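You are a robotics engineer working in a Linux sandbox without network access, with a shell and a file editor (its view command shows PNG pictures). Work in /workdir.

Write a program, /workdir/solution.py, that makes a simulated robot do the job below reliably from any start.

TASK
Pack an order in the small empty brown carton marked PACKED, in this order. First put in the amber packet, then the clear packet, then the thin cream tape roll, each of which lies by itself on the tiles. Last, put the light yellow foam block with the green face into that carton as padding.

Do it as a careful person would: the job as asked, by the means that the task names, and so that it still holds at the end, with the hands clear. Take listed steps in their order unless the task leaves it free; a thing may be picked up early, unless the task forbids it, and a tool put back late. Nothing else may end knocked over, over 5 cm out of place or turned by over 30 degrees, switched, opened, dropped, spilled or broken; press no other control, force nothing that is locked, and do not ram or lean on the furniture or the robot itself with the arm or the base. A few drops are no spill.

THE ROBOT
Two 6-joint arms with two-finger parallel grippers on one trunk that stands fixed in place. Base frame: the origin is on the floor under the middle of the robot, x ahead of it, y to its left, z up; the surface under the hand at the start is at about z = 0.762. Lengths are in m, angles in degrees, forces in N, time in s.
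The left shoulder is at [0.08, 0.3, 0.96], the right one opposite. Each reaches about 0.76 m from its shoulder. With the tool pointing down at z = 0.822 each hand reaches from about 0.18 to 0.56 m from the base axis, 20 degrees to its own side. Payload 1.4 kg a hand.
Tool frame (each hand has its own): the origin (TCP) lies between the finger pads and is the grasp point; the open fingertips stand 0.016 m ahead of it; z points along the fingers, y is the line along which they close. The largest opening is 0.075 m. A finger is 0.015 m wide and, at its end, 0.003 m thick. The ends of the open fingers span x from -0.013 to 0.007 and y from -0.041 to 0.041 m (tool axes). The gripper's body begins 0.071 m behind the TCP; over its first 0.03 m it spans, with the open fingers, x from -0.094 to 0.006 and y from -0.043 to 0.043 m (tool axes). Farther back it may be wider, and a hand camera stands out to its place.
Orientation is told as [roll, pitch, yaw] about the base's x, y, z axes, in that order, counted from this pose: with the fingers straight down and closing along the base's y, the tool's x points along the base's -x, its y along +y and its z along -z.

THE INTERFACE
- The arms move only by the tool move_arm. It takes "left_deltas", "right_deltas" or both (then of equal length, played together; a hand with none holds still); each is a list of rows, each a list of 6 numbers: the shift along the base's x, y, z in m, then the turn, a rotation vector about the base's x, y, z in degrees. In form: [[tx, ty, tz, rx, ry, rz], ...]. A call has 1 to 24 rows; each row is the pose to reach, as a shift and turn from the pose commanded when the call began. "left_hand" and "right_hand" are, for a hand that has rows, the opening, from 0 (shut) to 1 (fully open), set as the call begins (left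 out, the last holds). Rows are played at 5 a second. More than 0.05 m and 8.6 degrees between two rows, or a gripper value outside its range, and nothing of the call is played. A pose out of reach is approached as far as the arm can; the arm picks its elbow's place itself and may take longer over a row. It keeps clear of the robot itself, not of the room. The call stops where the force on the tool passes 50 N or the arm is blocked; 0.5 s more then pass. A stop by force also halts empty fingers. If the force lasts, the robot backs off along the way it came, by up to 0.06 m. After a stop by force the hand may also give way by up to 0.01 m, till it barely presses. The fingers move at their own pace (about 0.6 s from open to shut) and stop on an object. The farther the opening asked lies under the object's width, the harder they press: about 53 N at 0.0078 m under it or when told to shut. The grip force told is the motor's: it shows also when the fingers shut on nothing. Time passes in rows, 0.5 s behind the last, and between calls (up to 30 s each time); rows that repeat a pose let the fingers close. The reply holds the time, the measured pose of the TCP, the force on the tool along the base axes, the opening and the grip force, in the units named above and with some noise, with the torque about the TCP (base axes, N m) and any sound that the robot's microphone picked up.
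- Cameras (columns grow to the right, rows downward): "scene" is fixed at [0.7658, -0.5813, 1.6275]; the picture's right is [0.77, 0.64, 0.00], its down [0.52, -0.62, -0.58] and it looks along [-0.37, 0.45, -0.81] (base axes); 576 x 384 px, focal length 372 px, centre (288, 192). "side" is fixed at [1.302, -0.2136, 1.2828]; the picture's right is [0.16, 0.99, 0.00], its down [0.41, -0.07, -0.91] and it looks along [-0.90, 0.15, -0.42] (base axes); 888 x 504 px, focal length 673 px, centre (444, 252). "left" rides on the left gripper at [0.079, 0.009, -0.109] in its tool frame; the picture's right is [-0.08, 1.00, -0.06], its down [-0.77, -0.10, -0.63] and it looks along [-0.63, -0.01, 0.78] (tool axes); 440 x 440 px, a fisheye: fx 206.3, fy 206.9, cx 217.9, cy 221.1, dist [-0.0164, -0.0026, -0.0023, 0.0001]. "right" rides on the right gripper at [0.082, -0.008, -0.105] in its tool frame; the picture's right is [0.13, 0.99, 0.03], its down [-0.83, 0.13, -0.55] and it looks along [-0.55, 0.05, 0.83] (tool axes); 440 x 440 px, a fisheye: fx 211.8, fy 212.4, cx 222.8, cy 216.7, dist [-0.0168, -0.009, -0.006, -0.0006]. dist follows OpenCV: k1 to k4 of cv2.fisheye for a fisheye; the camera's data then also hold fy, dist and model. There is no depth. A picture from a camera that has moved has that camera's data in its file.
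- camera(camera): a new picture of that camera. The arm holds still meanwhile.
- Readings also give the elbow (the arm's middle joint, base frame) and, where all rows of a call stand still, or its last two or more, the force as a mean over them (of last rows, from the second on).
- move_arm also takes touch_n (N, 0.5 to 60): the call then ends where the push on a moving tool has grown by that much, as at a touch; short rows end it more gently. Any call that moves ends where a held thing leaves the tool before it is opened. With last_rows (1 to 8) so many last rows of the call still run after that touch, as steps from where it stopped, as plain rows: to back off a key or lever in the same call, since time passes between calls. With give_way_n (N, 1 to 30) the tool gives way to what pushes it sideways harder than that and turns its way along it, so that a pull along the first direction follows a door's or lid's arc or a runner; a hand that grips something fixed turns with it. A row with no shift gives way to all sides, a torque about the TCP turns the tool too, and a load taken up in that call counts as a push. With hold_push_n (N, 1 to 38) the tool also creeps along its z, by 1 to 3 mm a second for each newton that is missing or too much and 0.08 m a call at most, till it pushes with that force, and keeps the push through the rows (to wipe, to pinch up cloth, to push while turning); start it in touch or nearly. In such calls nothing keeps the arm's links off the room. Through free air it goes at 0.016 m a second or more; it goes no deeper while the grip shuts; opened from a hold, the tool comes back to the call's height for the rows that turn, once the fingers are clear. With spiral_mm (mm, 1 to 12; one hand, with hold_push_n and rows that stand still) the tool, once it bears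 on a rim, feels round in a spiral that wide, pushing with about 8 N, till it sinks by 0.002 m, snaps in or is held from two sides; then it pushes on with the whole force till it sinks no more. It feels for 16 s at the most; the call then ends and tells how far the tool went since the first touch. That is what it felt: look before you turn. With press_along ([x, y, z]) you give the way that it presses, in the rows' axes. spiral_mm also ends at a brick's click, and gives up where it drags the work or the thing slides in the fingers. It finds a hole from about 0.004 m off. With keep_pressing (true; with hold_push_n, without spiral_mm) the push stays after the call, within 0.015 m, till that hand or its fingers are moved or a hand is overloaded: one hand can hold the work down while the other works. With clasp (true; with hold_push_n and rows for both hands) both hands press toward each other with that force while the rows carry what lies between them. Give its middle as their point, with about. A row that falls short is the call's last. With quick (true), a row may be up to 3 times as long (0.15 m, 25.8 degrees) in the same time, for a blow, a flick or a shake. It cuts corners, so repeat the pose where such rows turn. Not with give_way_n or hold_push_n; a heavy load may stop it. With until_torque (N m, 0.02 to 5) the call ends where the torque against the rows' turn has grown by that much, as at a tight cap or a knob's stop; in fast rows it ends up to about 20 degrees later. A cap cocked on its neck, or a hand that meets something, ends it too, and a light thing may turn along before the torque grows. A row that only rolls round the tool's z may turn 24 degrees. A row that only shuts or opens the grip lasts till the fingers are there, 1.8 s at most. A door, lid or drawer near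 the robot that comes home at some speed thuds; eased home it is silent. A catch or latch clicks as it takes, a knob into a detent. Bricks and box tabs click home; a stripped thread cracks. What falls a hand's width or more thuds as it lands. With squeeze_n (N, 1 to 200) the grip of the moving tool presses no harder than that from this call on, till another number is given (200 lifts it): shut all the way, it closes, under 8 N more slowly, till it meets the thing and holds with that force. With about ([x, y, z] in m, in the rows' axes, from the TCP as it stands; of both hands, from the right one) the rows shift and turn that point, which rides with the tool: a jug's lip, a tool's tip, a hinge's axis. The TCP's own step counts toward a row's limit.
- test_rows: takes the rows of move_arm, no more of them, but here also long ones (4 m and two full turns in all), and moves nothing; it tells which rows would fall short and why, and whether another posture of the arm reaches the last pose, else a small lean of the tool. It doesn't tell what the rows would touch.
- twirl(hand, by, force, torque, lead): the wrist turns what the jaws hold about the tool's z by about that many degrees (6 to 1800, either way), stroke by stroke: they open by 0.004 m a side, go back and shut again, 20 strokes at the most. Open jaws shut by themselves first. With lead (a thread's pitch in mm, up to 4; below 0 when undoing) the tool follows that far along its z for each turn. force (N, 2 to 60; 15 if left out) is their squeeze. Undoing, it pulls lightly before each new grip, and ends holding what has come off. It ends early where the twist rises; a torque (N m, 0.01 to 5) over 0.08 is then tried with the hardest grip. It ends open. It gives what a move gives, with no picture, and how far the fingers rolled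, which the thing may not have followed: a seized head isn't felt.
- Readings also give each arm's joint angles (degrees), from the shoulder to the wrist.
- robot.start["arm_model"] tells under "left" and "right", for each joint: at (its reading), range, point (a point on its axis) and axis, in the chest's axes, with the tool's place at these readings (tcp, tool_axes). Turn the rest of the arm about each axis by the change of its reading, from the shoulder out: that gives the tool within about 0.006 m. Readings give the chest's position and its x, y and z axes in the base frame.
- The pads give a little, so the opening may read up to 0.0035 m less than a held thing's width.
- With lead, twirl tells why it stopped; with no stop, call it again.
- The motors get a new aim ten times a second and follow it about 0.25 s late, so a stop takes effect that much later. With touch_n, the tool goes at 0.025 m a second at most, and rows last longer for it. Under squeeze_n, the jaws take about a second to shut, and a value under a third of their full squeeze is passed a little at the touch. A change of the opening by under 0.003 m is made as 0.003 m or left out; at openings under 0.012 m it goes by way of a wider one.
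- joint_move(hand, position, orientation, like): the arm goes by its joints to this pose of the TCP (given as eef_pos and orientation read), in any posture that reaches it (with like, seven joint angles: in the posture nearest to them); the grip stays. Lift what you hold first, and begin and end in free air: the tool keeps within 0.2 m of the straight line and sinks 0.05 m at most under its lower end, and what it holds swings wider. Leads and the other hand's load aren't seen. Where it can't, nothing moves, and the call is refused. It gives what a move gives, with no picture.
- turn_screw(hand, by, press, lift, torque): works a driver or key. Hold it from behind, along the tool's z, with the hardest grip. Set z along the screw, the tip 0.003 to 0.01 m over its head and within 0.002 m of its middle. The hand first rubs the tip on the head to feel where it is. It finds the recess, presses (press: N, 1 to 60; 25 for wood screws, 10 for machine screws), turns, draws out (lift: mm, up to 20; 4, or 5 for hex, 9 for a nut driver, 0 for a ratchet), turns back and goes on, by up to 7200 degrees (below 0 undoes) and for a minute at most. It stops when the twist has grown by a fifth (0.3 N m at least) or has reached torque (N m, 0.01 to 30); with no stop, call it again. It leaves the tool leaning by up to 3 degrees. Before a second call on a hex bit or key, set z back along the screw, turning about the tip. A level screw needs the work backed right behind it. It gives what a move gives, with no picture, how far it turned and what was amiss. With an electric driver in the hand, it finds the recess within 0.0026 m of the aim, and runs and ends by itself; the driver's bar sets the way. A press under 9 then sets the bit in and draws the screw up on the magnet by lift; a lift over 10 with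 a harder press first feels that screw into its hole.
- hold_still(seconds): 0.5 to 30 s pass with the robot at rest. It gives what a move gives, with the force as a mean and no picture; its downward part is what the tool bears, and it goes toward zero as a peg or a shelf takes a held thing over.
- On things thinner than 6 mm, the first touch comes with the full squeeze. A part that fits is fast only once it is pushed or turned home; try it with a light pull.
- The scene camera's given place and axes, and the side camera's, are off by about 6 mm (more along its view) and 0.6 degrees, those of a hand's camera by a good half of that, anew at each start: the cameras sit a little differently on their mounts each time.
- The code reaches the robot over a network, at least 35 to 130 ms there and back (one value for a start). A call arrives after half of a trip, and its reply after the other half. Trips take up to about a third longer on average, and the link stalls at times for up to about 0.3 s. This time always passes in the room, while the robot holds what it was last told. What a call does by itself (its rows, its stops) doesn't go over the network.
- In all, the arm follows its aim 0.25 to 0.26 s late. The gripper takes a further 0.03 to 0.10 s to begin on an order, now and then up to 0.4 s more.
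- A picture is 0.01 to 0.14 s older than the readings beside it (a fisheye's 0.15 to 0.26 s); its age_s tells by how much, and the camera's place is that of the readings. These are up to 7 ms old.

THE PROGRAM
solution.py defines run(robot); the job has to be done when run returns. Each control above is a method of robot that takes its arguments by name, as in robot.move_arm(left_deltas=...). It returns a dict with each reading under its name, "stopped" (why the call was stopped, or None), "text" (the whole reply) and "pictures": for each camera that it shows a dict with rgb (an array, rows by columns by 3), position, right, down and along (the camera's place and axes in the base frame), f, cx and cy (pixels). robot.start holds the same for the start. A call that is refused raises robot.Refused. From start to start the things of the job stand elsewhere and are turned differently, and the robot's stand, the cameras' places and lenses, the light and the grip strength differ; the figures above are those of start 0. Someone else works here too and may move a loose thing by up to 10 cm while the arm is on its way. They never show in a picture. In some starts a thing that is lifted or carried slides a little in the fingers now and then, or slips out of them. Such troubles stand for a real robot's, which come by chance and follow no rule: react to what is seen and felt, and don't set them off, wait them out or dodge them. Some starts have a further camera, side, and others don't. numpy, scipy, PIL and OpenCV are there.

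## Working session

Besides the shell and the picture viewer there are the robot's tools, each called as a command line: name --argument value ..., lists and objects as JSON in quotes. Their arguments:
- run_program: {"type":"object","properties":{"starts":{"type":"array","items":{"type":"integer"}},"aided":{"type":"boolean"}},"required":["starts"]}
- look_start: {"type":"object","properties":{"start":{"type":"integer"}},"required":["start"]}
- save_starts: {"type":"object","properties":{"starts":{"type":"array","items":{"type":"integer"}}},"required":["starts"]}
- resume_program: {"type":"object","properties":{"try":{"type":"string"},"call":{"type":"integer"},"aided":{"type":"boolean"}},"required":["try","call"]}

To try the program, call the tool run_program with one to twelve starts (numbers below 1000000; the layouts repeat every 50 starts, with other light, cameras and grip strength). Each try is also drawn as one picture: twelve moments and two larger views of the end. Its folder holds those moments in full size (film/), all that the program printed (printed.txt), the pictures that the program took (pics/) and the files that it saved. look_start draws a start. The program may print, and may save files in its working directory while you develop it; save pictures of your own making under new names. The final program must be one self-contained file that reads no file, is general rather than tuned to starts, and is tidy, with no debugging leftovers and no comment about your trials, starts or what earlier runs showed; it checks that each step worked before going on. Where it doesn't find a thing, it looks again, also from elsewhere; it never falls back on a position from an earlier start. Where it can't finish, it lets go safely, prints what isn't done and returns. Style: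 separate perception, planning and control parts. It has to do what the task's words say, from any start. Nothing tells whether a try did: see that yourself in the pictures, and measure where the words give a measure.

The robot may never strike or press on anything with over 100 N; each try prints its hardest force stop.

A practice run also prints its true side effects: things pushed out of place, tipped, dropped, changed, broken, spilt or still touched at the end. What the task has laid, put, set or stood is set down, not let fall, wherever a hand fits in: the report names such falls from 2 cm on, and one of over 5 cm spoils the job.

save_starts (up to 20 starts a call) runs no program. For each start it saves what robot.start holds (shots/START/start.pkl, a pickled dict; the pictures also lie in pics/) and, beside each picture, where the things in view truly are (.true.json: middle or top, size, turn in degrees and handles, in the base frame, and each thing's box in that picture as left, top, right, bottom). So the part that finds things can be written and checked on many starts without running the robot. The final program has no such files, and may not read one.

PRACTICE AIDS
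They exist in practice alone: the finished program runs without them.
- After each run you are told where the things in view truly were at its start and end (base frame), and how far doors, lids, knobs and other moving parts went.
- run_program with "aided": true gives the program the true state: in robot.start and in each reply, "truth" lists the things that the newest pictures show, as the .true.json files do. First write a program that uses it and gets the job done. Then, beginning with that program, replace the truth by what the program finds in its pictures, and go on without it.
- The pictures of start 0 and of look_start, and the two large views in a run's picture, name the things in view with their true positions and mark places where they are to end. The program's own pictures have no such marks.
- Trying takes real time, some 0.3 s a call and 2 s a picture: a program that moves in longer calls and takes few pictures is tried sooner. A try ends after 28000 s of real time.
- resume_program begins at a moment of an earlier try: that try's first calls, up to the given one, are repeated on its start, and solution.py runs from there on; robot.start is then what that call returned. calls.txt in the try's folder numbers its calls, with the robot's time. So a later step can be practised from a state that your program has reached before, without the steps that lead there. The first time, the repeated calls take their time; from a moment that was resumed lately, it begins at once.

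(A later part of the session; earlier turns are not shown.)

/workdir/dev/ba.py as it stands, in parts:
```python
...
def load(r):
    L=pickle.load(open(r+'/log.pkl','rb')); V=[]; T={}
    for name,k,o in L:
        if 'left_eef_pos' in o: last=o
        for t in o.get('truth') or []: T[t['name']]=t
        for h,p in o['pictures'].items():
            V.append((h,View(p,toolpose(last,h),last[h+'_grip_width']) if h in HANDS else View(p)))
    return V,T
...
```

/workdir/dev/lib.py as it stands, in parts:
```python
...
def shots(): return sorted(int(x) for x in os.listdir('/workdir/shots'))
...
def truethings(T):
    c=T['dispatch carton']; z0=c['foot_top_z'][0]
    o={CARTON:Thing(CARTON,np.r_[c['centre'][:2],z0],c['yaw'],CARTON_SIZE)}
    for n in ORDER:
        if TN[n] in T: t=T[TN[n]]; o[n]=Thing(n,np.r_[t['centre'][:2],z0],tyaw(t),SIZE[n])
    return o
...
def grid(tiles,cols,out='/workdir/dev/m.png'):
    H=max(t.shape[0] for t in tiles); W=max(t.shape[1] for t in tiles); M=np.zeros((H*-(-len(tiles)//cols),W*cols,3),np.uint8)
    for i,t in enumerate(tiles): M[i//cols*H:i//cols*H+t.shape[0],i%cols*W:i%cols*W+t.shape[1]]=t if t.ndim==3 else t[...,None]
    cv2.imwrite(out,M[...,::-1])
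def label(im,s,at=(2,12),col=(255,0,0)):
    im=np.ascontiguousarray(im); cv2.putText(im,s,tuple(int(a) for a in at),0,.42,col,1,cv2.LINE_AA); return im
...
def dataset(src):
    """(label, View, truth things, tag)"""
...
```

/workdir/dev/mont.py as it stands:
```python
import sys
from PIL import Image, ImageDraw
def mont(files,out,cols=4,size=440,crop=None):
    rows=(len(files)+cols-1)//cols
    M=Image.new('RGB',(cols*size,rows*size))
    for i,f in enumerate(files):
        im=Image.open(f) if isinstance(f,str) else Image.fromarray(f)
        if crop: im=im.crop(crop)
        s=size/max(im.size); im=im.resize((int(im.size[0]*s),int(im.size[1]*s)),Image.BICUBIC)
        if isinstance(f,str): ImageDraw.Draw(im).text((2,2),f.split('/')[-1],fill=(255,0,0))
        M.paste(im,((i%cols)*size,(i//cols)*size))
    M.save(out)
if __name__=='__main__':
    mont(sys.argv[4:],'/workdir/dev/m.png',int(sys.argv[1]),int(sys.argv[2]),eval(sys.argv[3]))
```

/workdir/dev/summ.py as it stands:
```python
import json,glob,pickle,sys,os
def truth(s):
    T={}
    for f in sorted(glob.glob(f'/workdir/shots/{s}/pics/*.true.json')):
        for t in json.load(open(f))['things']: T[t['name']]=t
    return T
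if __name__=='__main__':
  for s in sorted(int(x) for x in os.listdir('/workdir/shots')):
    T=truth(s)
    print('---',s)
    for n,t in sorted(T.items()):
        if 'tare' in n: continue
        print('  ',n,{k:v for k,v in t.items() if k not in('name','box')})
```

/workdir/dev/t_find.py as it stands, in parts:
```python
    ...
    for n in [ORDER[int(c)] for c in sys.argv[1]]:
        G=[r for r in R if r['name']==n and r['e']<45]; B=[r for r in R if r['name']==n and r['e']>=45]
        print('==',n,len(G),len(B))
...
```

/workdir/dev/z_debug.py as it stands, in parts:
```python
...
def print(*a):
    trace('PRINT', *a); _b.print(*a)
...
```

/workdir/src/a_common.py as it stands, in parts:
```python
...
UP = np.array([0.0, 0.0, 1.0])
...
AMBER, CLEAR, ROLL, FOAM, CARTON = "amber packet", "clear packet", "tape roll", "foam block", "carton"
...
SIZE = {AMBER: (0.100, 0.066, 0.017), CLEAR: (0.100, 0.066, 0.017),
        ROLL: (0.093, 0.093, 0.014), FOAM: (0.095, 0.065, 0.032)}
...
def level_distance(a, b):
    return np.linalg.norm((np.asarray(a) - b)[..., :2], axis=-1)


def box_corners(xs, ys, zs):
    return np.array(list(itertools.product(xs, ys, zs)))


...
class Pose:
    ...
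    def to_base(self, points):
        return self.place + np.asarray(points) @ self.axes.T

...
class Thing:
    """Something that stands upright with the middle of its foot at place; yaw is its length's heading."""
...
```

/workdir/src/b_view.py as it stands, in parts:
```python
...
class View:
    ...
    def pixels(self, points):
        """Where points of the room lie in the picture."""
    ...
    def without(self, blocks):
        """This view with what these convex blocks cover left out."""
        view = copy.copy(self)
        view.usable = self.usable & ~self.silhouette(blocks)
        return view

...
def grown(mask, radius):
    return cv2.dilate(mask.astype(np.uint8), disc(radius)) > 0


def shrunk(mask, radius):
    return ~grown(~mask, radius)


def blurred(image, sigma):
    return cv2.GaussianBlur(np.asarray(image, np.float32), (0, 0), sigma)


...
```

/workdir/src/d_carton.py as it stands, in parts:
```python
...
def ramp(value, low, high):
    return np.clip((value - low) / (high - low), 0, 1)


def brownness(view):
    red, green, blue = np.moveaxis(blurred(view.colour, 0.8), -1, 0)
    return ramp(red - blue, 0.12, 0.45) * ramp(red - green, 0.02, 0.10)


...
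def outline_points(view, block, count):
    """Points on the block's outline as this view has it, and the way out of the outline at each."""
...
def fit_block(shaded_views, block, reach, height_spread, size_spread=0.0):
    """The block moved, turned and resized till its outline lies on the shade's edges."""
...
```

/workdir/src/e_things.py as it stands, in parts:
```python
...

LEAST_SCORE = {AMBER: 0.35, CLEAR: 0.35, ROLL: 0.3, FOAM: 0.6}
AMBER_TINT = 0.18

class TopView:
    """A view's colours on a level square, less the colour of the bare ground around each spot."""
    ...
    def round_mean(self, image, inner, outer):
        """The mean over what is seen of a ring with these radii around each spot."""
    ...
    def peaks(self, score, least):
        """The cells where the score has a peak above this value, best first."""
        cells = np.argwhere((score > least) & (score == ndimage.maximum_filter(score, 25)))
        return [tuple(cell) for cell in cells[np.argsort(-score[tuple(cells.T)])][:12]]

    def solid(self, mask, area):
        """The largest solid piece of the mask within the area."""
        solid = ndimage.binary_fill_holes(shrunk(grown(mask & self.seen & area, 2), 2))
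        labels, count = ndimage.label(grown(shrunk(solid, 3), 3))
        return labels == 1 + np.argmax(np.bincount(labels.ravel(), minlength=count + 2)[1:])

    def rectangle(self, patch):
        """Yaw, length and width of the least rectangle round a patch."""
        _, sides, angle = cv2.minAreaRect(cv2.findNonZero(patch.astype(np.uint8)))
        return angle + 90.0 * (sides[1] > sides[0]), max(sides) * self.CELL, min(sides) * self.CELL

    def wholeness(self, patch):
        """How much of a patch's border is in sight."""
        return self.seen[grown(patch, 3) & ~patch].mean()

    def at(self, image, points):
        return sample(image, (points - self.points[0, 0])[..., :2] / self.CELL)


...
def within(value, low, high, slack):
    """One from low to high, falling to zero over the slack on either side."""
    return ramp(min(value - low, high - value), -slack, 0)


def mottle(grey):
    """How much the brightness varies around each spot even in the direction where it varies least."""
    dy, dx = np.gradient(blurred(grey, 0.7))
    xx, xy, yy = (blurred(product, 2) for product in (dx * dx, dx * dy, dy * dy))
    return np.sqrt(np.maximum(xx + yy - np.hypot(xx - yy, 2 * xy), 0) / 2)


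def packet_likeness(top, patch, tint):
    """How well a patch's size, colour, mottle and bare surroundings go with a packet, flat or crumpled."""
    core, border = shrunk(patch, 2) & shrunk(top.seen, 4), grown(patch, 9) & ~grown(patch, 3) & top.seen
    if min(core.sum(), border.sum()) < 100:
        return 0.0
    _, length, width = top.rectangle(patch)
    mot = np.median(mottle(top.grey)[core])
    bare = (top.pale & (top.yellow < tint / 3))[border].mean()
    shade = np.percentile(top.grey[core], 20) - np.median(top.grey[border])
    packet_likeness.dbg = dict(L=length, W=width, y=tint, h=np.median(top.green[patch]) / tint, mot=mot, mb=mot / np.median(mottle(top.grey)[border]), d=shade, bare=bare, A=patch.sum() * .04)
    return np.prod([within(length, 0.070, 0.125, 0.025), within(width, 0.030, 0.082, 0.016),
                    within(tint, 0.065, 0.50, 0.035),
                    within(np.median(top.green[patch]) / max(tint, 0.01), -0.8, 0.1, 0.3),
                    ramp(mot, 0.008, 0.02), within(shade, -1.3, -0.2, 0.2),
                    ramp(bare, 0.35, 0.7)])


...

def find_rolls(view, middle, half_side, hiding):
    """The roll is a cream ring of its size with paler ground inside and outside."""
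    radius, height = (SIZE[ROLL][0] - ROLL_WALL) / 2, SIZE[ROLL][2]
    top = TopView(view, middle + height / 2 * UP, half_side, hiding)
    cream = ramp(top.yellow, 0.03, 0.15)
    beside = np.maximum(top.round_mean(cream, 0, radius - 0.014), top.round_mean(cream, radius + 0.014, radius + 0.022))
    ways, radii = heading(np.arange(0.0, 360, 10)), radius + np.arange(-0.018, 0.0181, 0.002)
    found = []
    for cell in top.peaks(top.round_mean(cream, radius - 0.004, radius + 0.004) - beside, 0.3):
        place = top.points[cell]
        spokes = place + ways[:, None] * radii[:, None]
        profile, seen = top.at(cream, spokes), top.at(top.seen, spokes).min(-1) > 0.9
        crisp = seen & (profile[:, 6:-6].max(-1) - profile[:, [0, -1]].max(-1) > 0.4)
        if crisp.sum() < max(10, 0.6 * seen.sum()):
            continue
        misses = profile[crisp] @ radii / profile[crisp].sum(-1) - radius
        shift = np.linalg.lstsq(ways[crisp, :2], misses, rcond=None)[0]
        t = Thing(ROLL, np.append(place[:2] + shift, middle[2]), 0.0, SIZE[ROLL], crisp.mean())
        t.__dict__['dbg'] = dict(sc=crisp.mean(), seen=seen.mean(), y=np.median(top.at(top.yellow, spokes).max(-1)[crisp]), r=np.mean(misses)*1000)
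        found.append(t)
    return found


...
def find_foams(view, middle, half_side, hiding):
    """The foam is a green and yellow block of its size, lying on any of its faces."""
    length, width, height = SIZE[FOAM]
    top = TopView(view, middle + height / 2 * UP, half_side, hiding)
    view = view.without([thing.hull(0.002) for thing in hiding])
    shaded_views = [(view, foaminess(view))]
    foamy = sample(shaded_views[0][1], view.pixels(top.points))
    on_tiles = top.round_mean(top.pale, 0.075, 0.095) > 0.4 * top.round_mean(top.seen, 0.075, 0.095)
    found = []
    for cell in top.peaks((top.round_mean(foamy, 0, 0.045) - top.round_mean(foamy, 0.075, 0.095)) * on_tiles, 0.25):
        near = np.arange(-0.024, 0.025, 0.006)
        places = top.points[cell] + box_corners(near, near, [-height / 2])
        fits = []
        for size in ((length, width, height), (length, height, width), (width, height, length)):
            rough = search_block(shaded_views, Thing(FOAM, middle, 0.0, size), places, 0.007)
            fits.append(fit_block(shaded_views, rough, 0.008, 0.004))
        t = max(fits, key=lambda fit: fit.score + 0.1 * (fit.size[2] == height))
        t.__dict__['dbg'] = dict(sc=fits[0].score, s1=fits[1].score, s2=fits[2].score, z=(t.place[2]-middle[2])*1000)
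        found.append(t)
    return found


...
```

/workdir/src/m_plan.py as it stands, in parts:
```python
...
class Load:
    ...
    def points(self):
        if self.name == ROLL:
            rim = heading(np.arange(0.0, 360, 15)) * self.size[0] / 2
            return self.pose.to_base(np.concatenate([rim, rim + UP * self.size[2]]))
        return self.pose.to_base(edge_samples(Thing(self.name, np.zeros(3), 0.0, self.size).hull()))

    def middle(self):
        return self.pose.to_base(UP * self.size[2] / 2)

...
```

```bash
cd /workdir && python3 - <<'EOF'
p='src/e_things.py'; s=open(p).read()
a=s.index('def packet_likeness'); b=s.index('def find_rolls')
s=s[:a]+'''def packet_of(top, patch, z):
    """The packet that a patch would be, scored by its size, colour, mottle and bare surroundings."""
    core, border = shrunk(patch, 2) & shrunk(top.seen, 4), grown(patch, 9) & ~grown(patch, 3) & top.seen
    if min(core.sum(), border.sum()) < 100:
        return None
    yaw, length, width = top.rectangle(patch)
    yellow, red = np.percentile(top.yellow[patch], 75), -np.median(top.green[patch])
    name = AMBER if yellow + red > AMBER_TINT else CLEAR
    spots = mottle(top.grey)
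    score = np.prod([within(length, 0.084, 0.125, 0.022), within(width, 0.030, 0.082, 0.016),
                     within(yellow, 0.065, 0.45, 0.035),
                     within(red / max(yellow, 0.01), -0.1, 0.7 if name == AMBER else 0.5, 0.5),
                     ramp(np.median(spots[core]) / (np.median(spots[border]) + 1e-4), 1.5, 4.0),
                     within(np.percentile(top.grey[core], 20) - np.median(top.grey[border]), -1.3, -0.2, 0.2),
                     ramp((top.pale & (top.yellow < yellow / 3))[border].mean(), 0.4, 0.75),
                     top.wholeness(patch)])
    return Thing(name, np.append(top.points[patch].mean(0)[:2], z), yaw, SIZE[name], score)


def find_packets(view, middle, half_side, hiding):
    """Packets, flat or crumpled, are tinted and mottled patches; the amber one is tinted far more."""
    top = TopView(view, middle + 0.008 * UP, half_side, hiding)
    yellow = blurred(top.yellow, 1.2)
    tinted = ramp(yellow, 0.015, 0.06) + ramp(yellow, 0.11, 0.22)
    found = []
    for cell in top.peaks(top.round_mean(tinted, 0, 0.034) - top.round_mean(tinted, 0.052, 0.07), 0.2):
        near = level_distance(top.points, top.points[cell])
        patch = top.solid(yellow > 0.3 * np.percentile(yellow[near < 0.04], 90), near < 0.07)
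        found.append(packet_of(top, patch, middle[2]))
    return [packet for packet in found if packet]


'''+s[b:]
s=s.replace('AMBER_TINT = 0.18','AMBER_TINT = 0.22').replace('{AMBER: 0.35, CLEAR: 0.35,','{AMBER: 0.5, CLEAR: 0.5,')
s=s.replace('''        t = Thing(ROLL, np.append(place[:2] + shift, middle[2]), 0.0, SIZE[ROLL], crisp.mean())
        t.__dict__['dbg'] = dict(sc=crisp.mean(), seen=seen.mean(), y=np.median(top.at(top.yellow, spokes).max(-1)[crisp]), r=np.mean(misses)*1000)
        found.append(t)
''','''        found.append(Thing(ROLL, np.append(place[:2] + shift, middle[2]), 0.0, SIZE[ROLL], crisp.mean()))
''').replace('''        t = max(fits, key=lambda fit: fit.score + 0.1 * (fit.size[2] == height))
        t.__dict__['dbg'] = dict(sc=fits[0].score, s1=fits[1].score, s2=fits[2].score, z=(t.place[2]-middle[2])*1000)
        found.append(t)
''','''        found.append(max(fits, key=lambda fit: fit.score + 0.1 * (fit.size[2] == height)))
''')
open(p,'w').write(s)
p='dev/t_find.py'; s=open(p).read()
s=s.replace("**t.dbg","sc=t.score,right=float(t.name==w.name)").replace("G=[r for r in R if r['name']==n and r['e']<45]","G=[r for r in R if r['name']==n and r['e']<45 and r['sc']>LEAST_SCORE[n]]"); open(p,'w').write(s)
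EOF
cd dev; export OMP_NUM_THREADS=1 OPENBLAS_NUM_THREADS=1; time python3 t_find.py 01; python3 - <<'EOF'
from lib import *
print([s for s in shots() if 'side' not in pickle.load(open(f'/workdir/shots/{s}/start.pkl','rb'))['pictures']])
tiles=[]
for s in (0,2,3):
    L=pickle.load(open(f'/workdir/runs/006_start{s}/log.pkl','rb'))
    for i,(n,k,o) in enumerate(L):
        if k.get('tag') in ('placed','left') and 'put_in_carton' in k['stack']:
            for c,p in o['pictures'].items(): tiles.append(label(cv2.resize(p['rgb'][10:340,40:400],None,fx=.65,fy=.65,interpolation=cv2.INTER_AREA),f"{s}:{i} {c} {k['tag']}"))
grid(tiles,8)
EOF
```

```text
== amber packet 122 554
    e 1.003 1.646 3.269 8.137 16.808 28.713 32.147
    dy 0.018 0.290 0.483 1.555 3.190 45.270 85.931
    sc 0.538 0.603 0.746 1.000 1.000 1.000 1.000
    right 1.000 1.000 1.000 1.000 1.000 1.000 1.000
  FALSE 06/0si47 [0.36, -0.05] sc 0.733 right 1.000
  FALSE 61si [0.93, -0.25] sc 0.559 right 1.000
  FALSE 57ri [0.53, -0.27] sc 0.479 right 0.000
  FALSE 9sc [0.54, -0.38] sc 0.362 right 0.000
  FALSE 68sc [0.57, -0.33] sc 0.256 right 0.000
  FALSE 06/0ri63 [0.6, -0.36] sc 0.188 right 0.000
  FALSE 10si [0.66, -0.44] sc 0.187 right 0.000
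  FALSE 63sc [0.81, 0.2] sc 0.175 right 1.000
  FALSE 06/3ri8 [0.74, 0.13] sc 0.170 right 1.000
  FALSE 06/2ri187 [0.51, -0.3] sc 0.169 right 0.000
  WEAK of 97 []
== clear packet 186 578
    e 0.898 1.455 2.660 7.112 16.735 33.397 38.057
    dy 0.000 0.009 0.238 1.392 3.642 9.900 39.340
    sc 0.504 0.611 0.798 1.000 1.000 1.000 1.000
    right 1.000 1.000 1.000 1.000 1.000 1.000 1.000
  FALSE 67si [0.33, 0.01] sc 0.829 right 0.000
  FALSE 11si [0.37, -0.01] sc 0.782 right 0.000
  FALSE 68ri [0.32, -0.05] sc 0.764 right 1.000
  FALSE 06/0si110 [0.36, -0.05] sc 0.759 right 0.000
  FALSE 06/0si175 [0.36, -0.05] sc 0.758 right 0.000
  FALSE 3si [0.32, -0.08] sc 0.750 right 0.000
  FALSE 06/3si4 [0.32, -0.08] sc 0.747 right 0.000
  FALSE 0si [0.36, -0.05] sc 0.725 right 0.000
  FALSE 06/0si4 [0.36, -0.05] sc 0.725 right 0.000
  FALSE 14si [0.41, 0.04] sc 0.612 right 0.000
  WEAK of 158 [('9si', 0.0), ('06/0le120', 0.69)]
[]
real	2m15.086s
user	4m16.869s
sys	0m3.509s
```

View /workdir/dev/m.png

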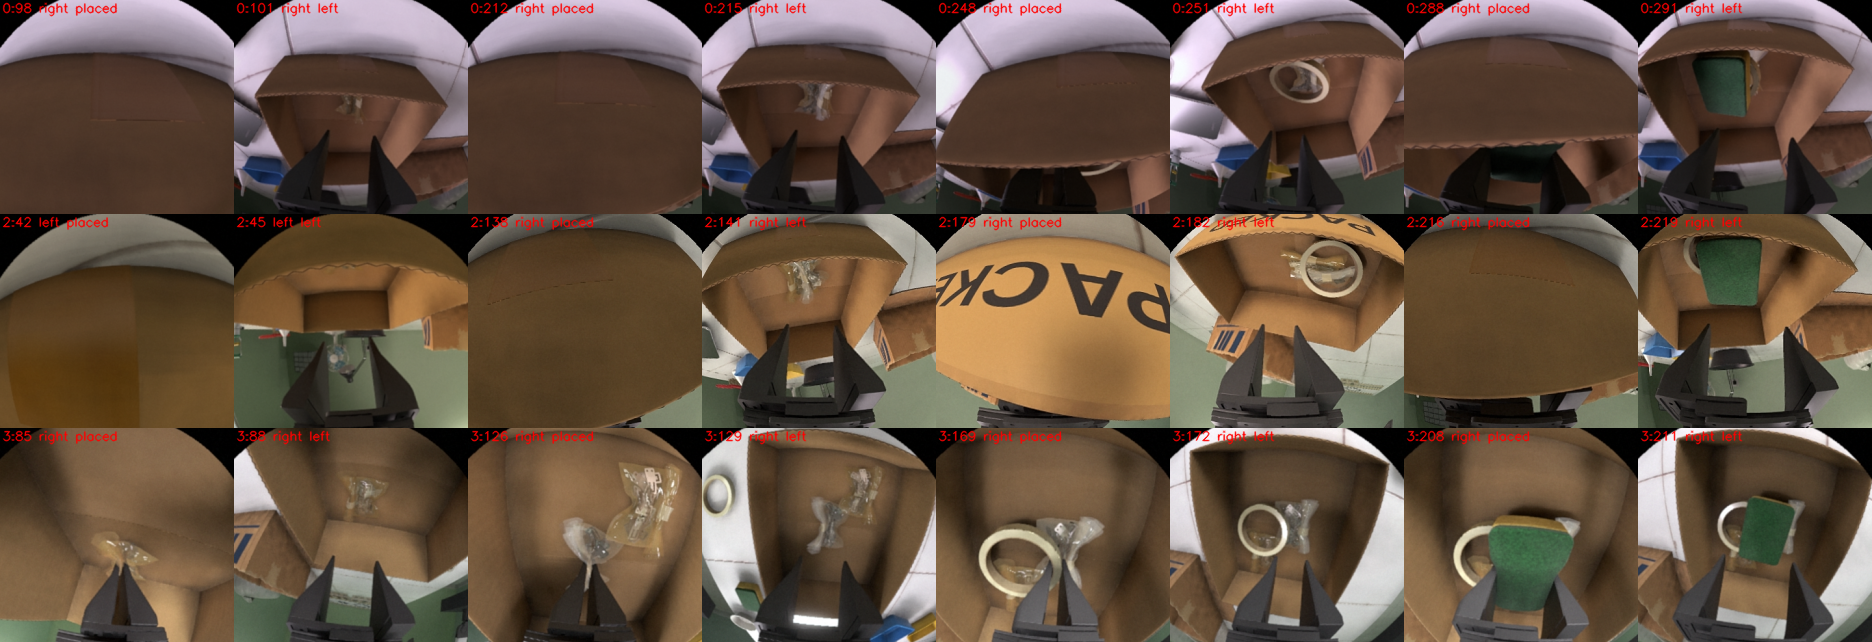

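```bash
cd /workdir/dev && cat > t_entry.py <<'EOF'
from lib import *
tiles=[]
for src in sys.argv[1:]:
    for n,v,T,tag in dataset(src):
        if not ('put_in_carton' in tag and v.tool is not None and v.opening<.07): continue
        W=truethings(T); C0=W[CARTON]
        v=v.without([v.tool.to_base(box_corners((-.045,.045),(-.04,.04),(-.01,.03)))])
        sh=brownness(v); C=fit_block([(v,sh)],C0,.03,.008)
        im=(v.rgb*(.6+.4*v.usable[...,None])).astype(np.uint8); im2=np.repeat((sh*255*(.5+.5*v.usable))[...,None],3,2).astype(np.uint8)
        for p in v.pixels(outline_points(v,C,10)[0]): cv2.circle(im,tuple(int(x) for x in p),2,(0,255,0),-1)
        print(n,'%.2f'%C.score,(C.place-C0.place)*1000,'%.1f'%(C.yaw-C0.yaw))
        tiles.append(label(cv2.resize(np.hstack([im[:360],im2[:360]]),None,fx=.66,fy=.66,interpolation=cv2.INTER_AREA),n+' %.2f'%C.score))
grid(tiles[:15],3)
EOF
python3 t_entry.py 006_start0 006_start2 006_start3
```

```text
06/0ri85 0.92 [5.3 0.2 0.7] 0.3
06/0ri202 0.86 [5.1 2.  1.7] 0.2
06/0ri237 0.53 [ 6.7 -0.3  0.3] -0.1
06/0ri277 0.44 [ 6.8  2.5 -0.5] 0.7
06/0ri279 0.85 [ 7.3  2.5 -0. ] 0.3
06/2le31 0.14 [-3.3 -9.3  5. ] 0.0
06/2le33 0.60 [ 6.7 -7.6 -0.8] 0.5
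06/2ri130 0.73 [5.6 0.  3.2] -0.4
06/2ri169 0.45 [ 8.2 -3.6  4.6] -0.2
06/2ri171 0.94 [ 4.   0.4 -1.2] 0.1
06/2ri207 0.19 [1.8 3.  1.9] 0.0
06/2ri209 1.00 [ 3.6  0.5 -0.8] 0.2
06/3ri74 0.07 [ 1.7 -0.2 -0.1] -0.2
06/3ri76 1.00 [ 4.8  1.1 -4.2] -0.2
06/3ri117 0.89 [-0.3 -2.1 -5.1] -0.0
06/3ri158 0.58 [-2.3 -8.8 -3.6] -0.2
06/3ri160 1.00 [ 4.1  2.2 -3.5] 0.1
06/3ri198 0.62 [-1.8  3.7 -3.5] 0.2
```

View /workdir/dev/m.png

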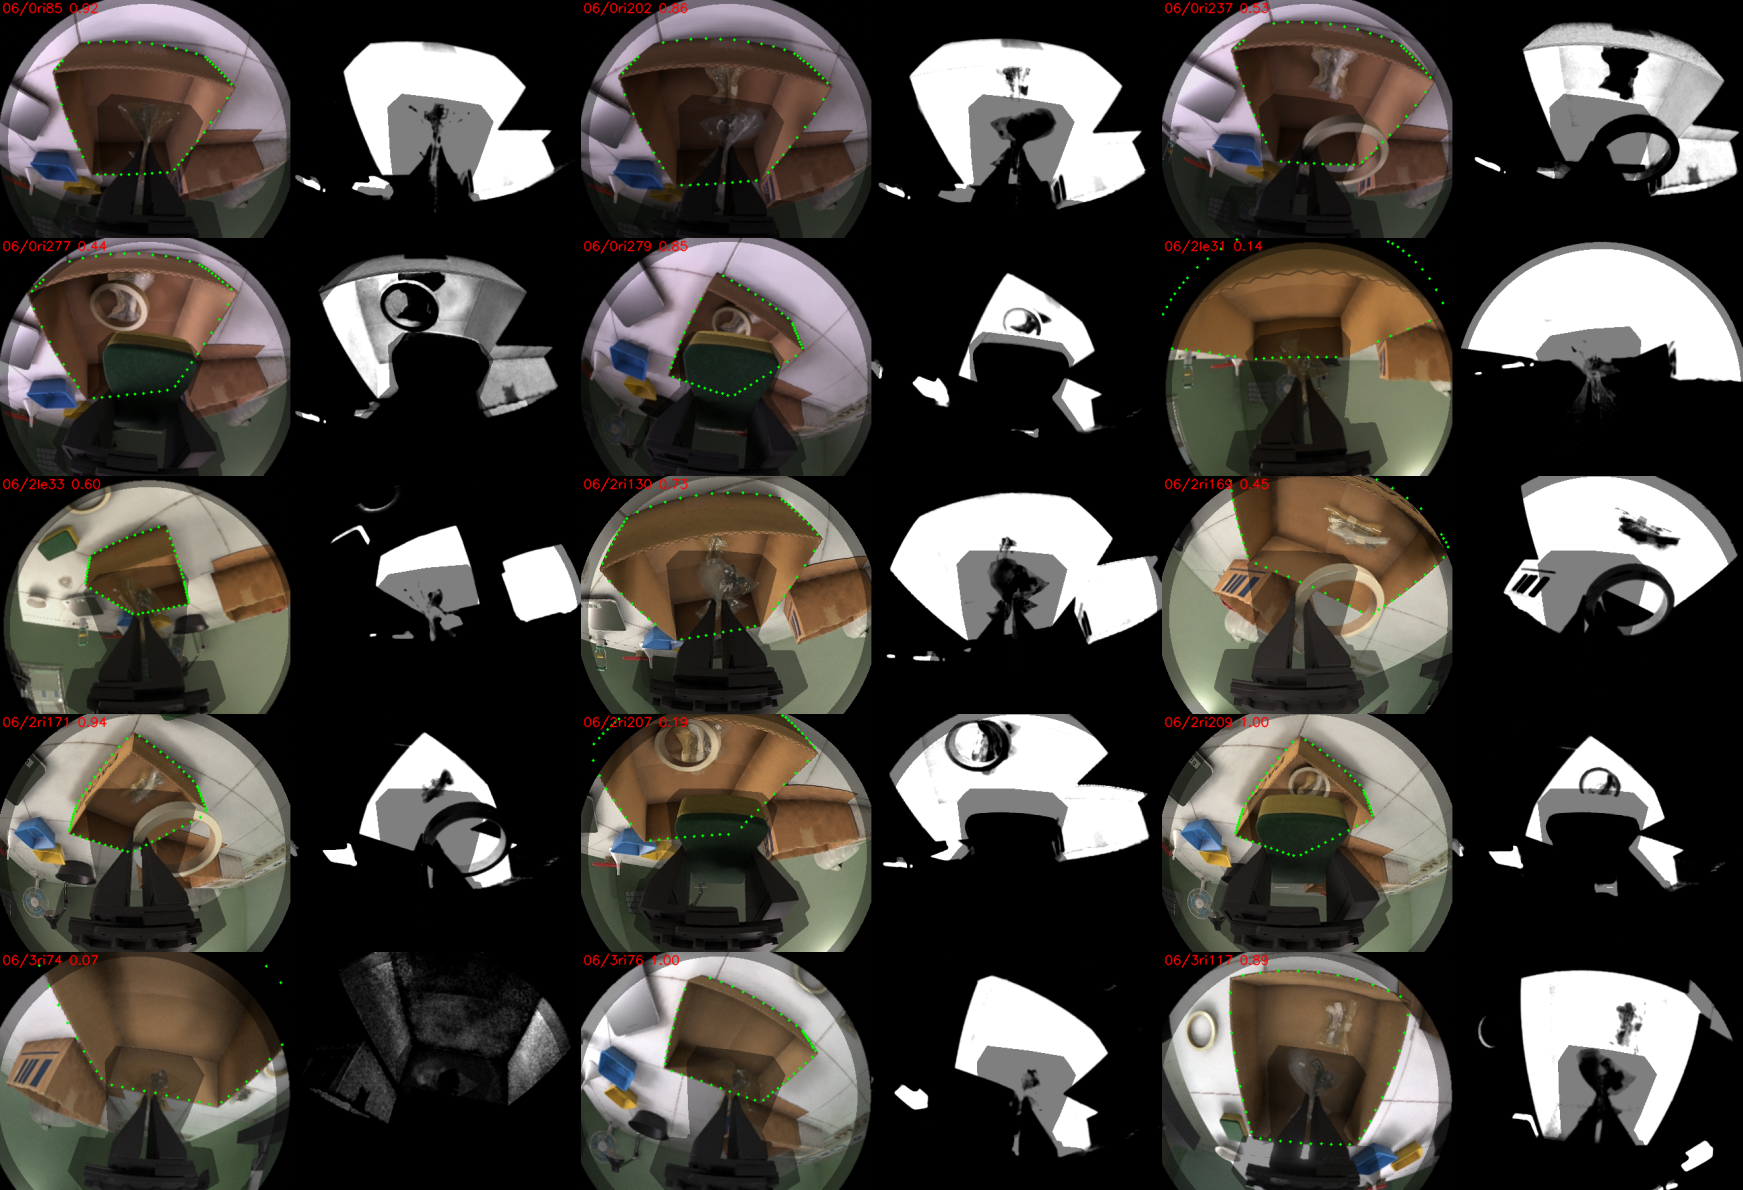

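```bash
cd /workdir/dev && python3 - <<'EOF'
from lib import *
np.set_printoptions(precision=2)
for src in ('006_start0','006_start3'):
    k=0
    for n,v,T,tag in dataset(src):
        if 'ri' not in n: continue
        k+=1
        if k%4: continue
        c=np.log(v.rgb.astype(np.float32)+10); w=np.median((c-v.colour)[v.usable],0)
        print(n,'%.2f'%w.mean(),w-w.mean(),'gripper %.2f'%c[385:420,200:240].mean(),tag.split()[-3:])
EOF
```

```text
06/0ri49 5.42 [ 0.01 -0.05  0.04] gripper 3.78 ['look_at', 'look', 'picture']
06/0ri67 5.44 [ 0.01 -0.05  0.04] gripper 3.38 ['look_at', 'look', 'picture']
06/0ri83 5.50 [ 0.01 -0.06  0.04] gripper 3.84 ['lifted']
06/0ri104 5.19 [ 0.03 -0.06  0.04] gripper 3.45 ['look_at_carton', 'look', 'picture']
06/0ri130 5.46 [ 0.01 -0.05  0.04] gripper 4.18 ['aim', 'look', 'picture']
06/0ri185 5.43 [ 0.01 -0.05  0.04] gripper 3.47 ['aim', 'look', 'picture']
06/0ri202 4.85 [ 0.05 -0.06  0.02] gripper 3.19 ['put_in_carton', 'look', 'picture']
06/0ri220 5.45 [ 0.01 -0.05  0.04] gripper 4.03 ['look_at', 'look', 'picture']
06/0ri235 5.50 [ 0.01 -0.06  0.04] gripper 3.34 ['lifted']
06/0ri254 5.26 [ 0.02 -0.06  0.04] gripper 3.50 ['look_at_carton', 'look', 'picture']
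06/0ri271 5.49 [ 0.01 -0.06  0.04] gripper 3.42 ['down']
06/0ri288 4.59 [ 0.18 -0.04 -0.15] gripper 3.47 ['placed']
06/3ri17 5.21 [-0.    0.01 -0.  ] gripper 3.83 ['aim', 'look', 'picture']
06/3ri37 5.20 [-0.    0.01 -0.  ] gripper 3.81 ['aim', 'look', 'picture']
06/3ri55 5.32 [-0.    0.01 -0.  ] gripper 3.95 ['aim', 'look', 'picture']
06/3ri72 5.30 [ 0.    0.   -0.01] gripper 3.90 ['lifted']
06/3ri88 4.77 [ 0.2   0.03 -0.23] gripper 3.98 ['left']
06/3ri102 5.43 [ 0.    0.   -0.01] gripper 4.34 ['above']
06/3ri126 4.75 [ 0.26  0.03 -0.29] gripper 3.89 ['placed']
06/3ri136 5.43 [ 0.  0. -0.] gripper 4.35 ['aim', 'look', 'picture']
06/3ri144 5.45 [ 0. -0. -0.] gripper 4.35 ['above']
06/3ri160 5.34 [ 0.01 -0.   -0.  ] gripper 3.84 ['look_at_carton', 'look', 'picture']
06/3ri177 5.47 [ 0. -0.  0.] gripper 3.36 ['look_at', 'look', 'picture']
06/3ri195 5.52 [ 0. -0.  0.] gripper 3.78 ['lifted']
06/3ri214 5.34 [ 0.01 -0.01 -0.  ] gripper 3.82 ['look_at_carton', 'look', 'picture']
```

```bash
cd /workdir && grep -h STOP runs/00*/out.txt | cut -c1-170 | sort | uniq -c | sort -rn | head; python3 - <<'EOF'
import pickle,glob,numpy as np
for f in sorted(glob.glob('/workdir/runs/*/log.pkl')):
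    L=pickle.load(open(f,'rb'))
    S=[(i,o['stopped'][:90]) for i,(n,k,o) in enumerate(L) if o.get('stopped')]
    Fz=[];
    for n,k,o in L:
        if n=='move_arm':
            for h in ('left','right'):
                if h+'_deltas' in k and o[h+'_eef_pos'][2]>.83: Fz.append(o[h+'_ft_force'][2])
    print(f[14:26],S[:4],np.percentile(Fz,(0,10,90,100)).round(1))
EOF
```

```text
002_start0/l [(46, 'stopped in row 20 (left hand): the force on the tool changed by as much as was asked; the ')] [-2.7 -2.4  1.1  2.7]
003_start2/l [(5, 'stopped in row 10 (left hand): the force on the tool changed by as much as was asked; the '), (20, 'stopped in row 9 (left hand): the force on the tool changed by as much as was asked; the c'), (35, 'stopped in row 2 (right hand): the force on the tool changed by as much as was asked; the '), (49, 'stopped in row 1 (right hand): the held thing left the tool; the commanded pose is now the')] [-3.8 -3.1  0.8  1.1]
003_start3/l [(5, 'stopped in row 10 (left hand): the force on the tool changed by as much as was asked; the '), (20, 'stopped in row 7 (left hand): the force on the tool changed by as much as was asked; the c'), (35, 'stopped in row 10 (right hand): the force on the tool changed by as much as was asked; the'), (50, 'stopped in row 1 (right hand): the held thing left the tool; the commanded pose is now the')] [-3.4 -3.1  0.5  0.8]
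004_start10/ [] [-5.7 -2.8  2.5  3.2]
004_start11/ [] [-4.2 -2.2  2.5  2.8]
004_start6/l [] [-4.3 -3.2  2.2  3.5]
005_start10/ [] [-3.2 -2.4  2.4  3.4]
006_start0/l [] [-4.6 -2.3  1.9  2.8]
006_start2/l [] [-4.1 -2.5  2.   3. ]
006_start3/l [] [-3.1 -2.4  2.1  3.8]
```

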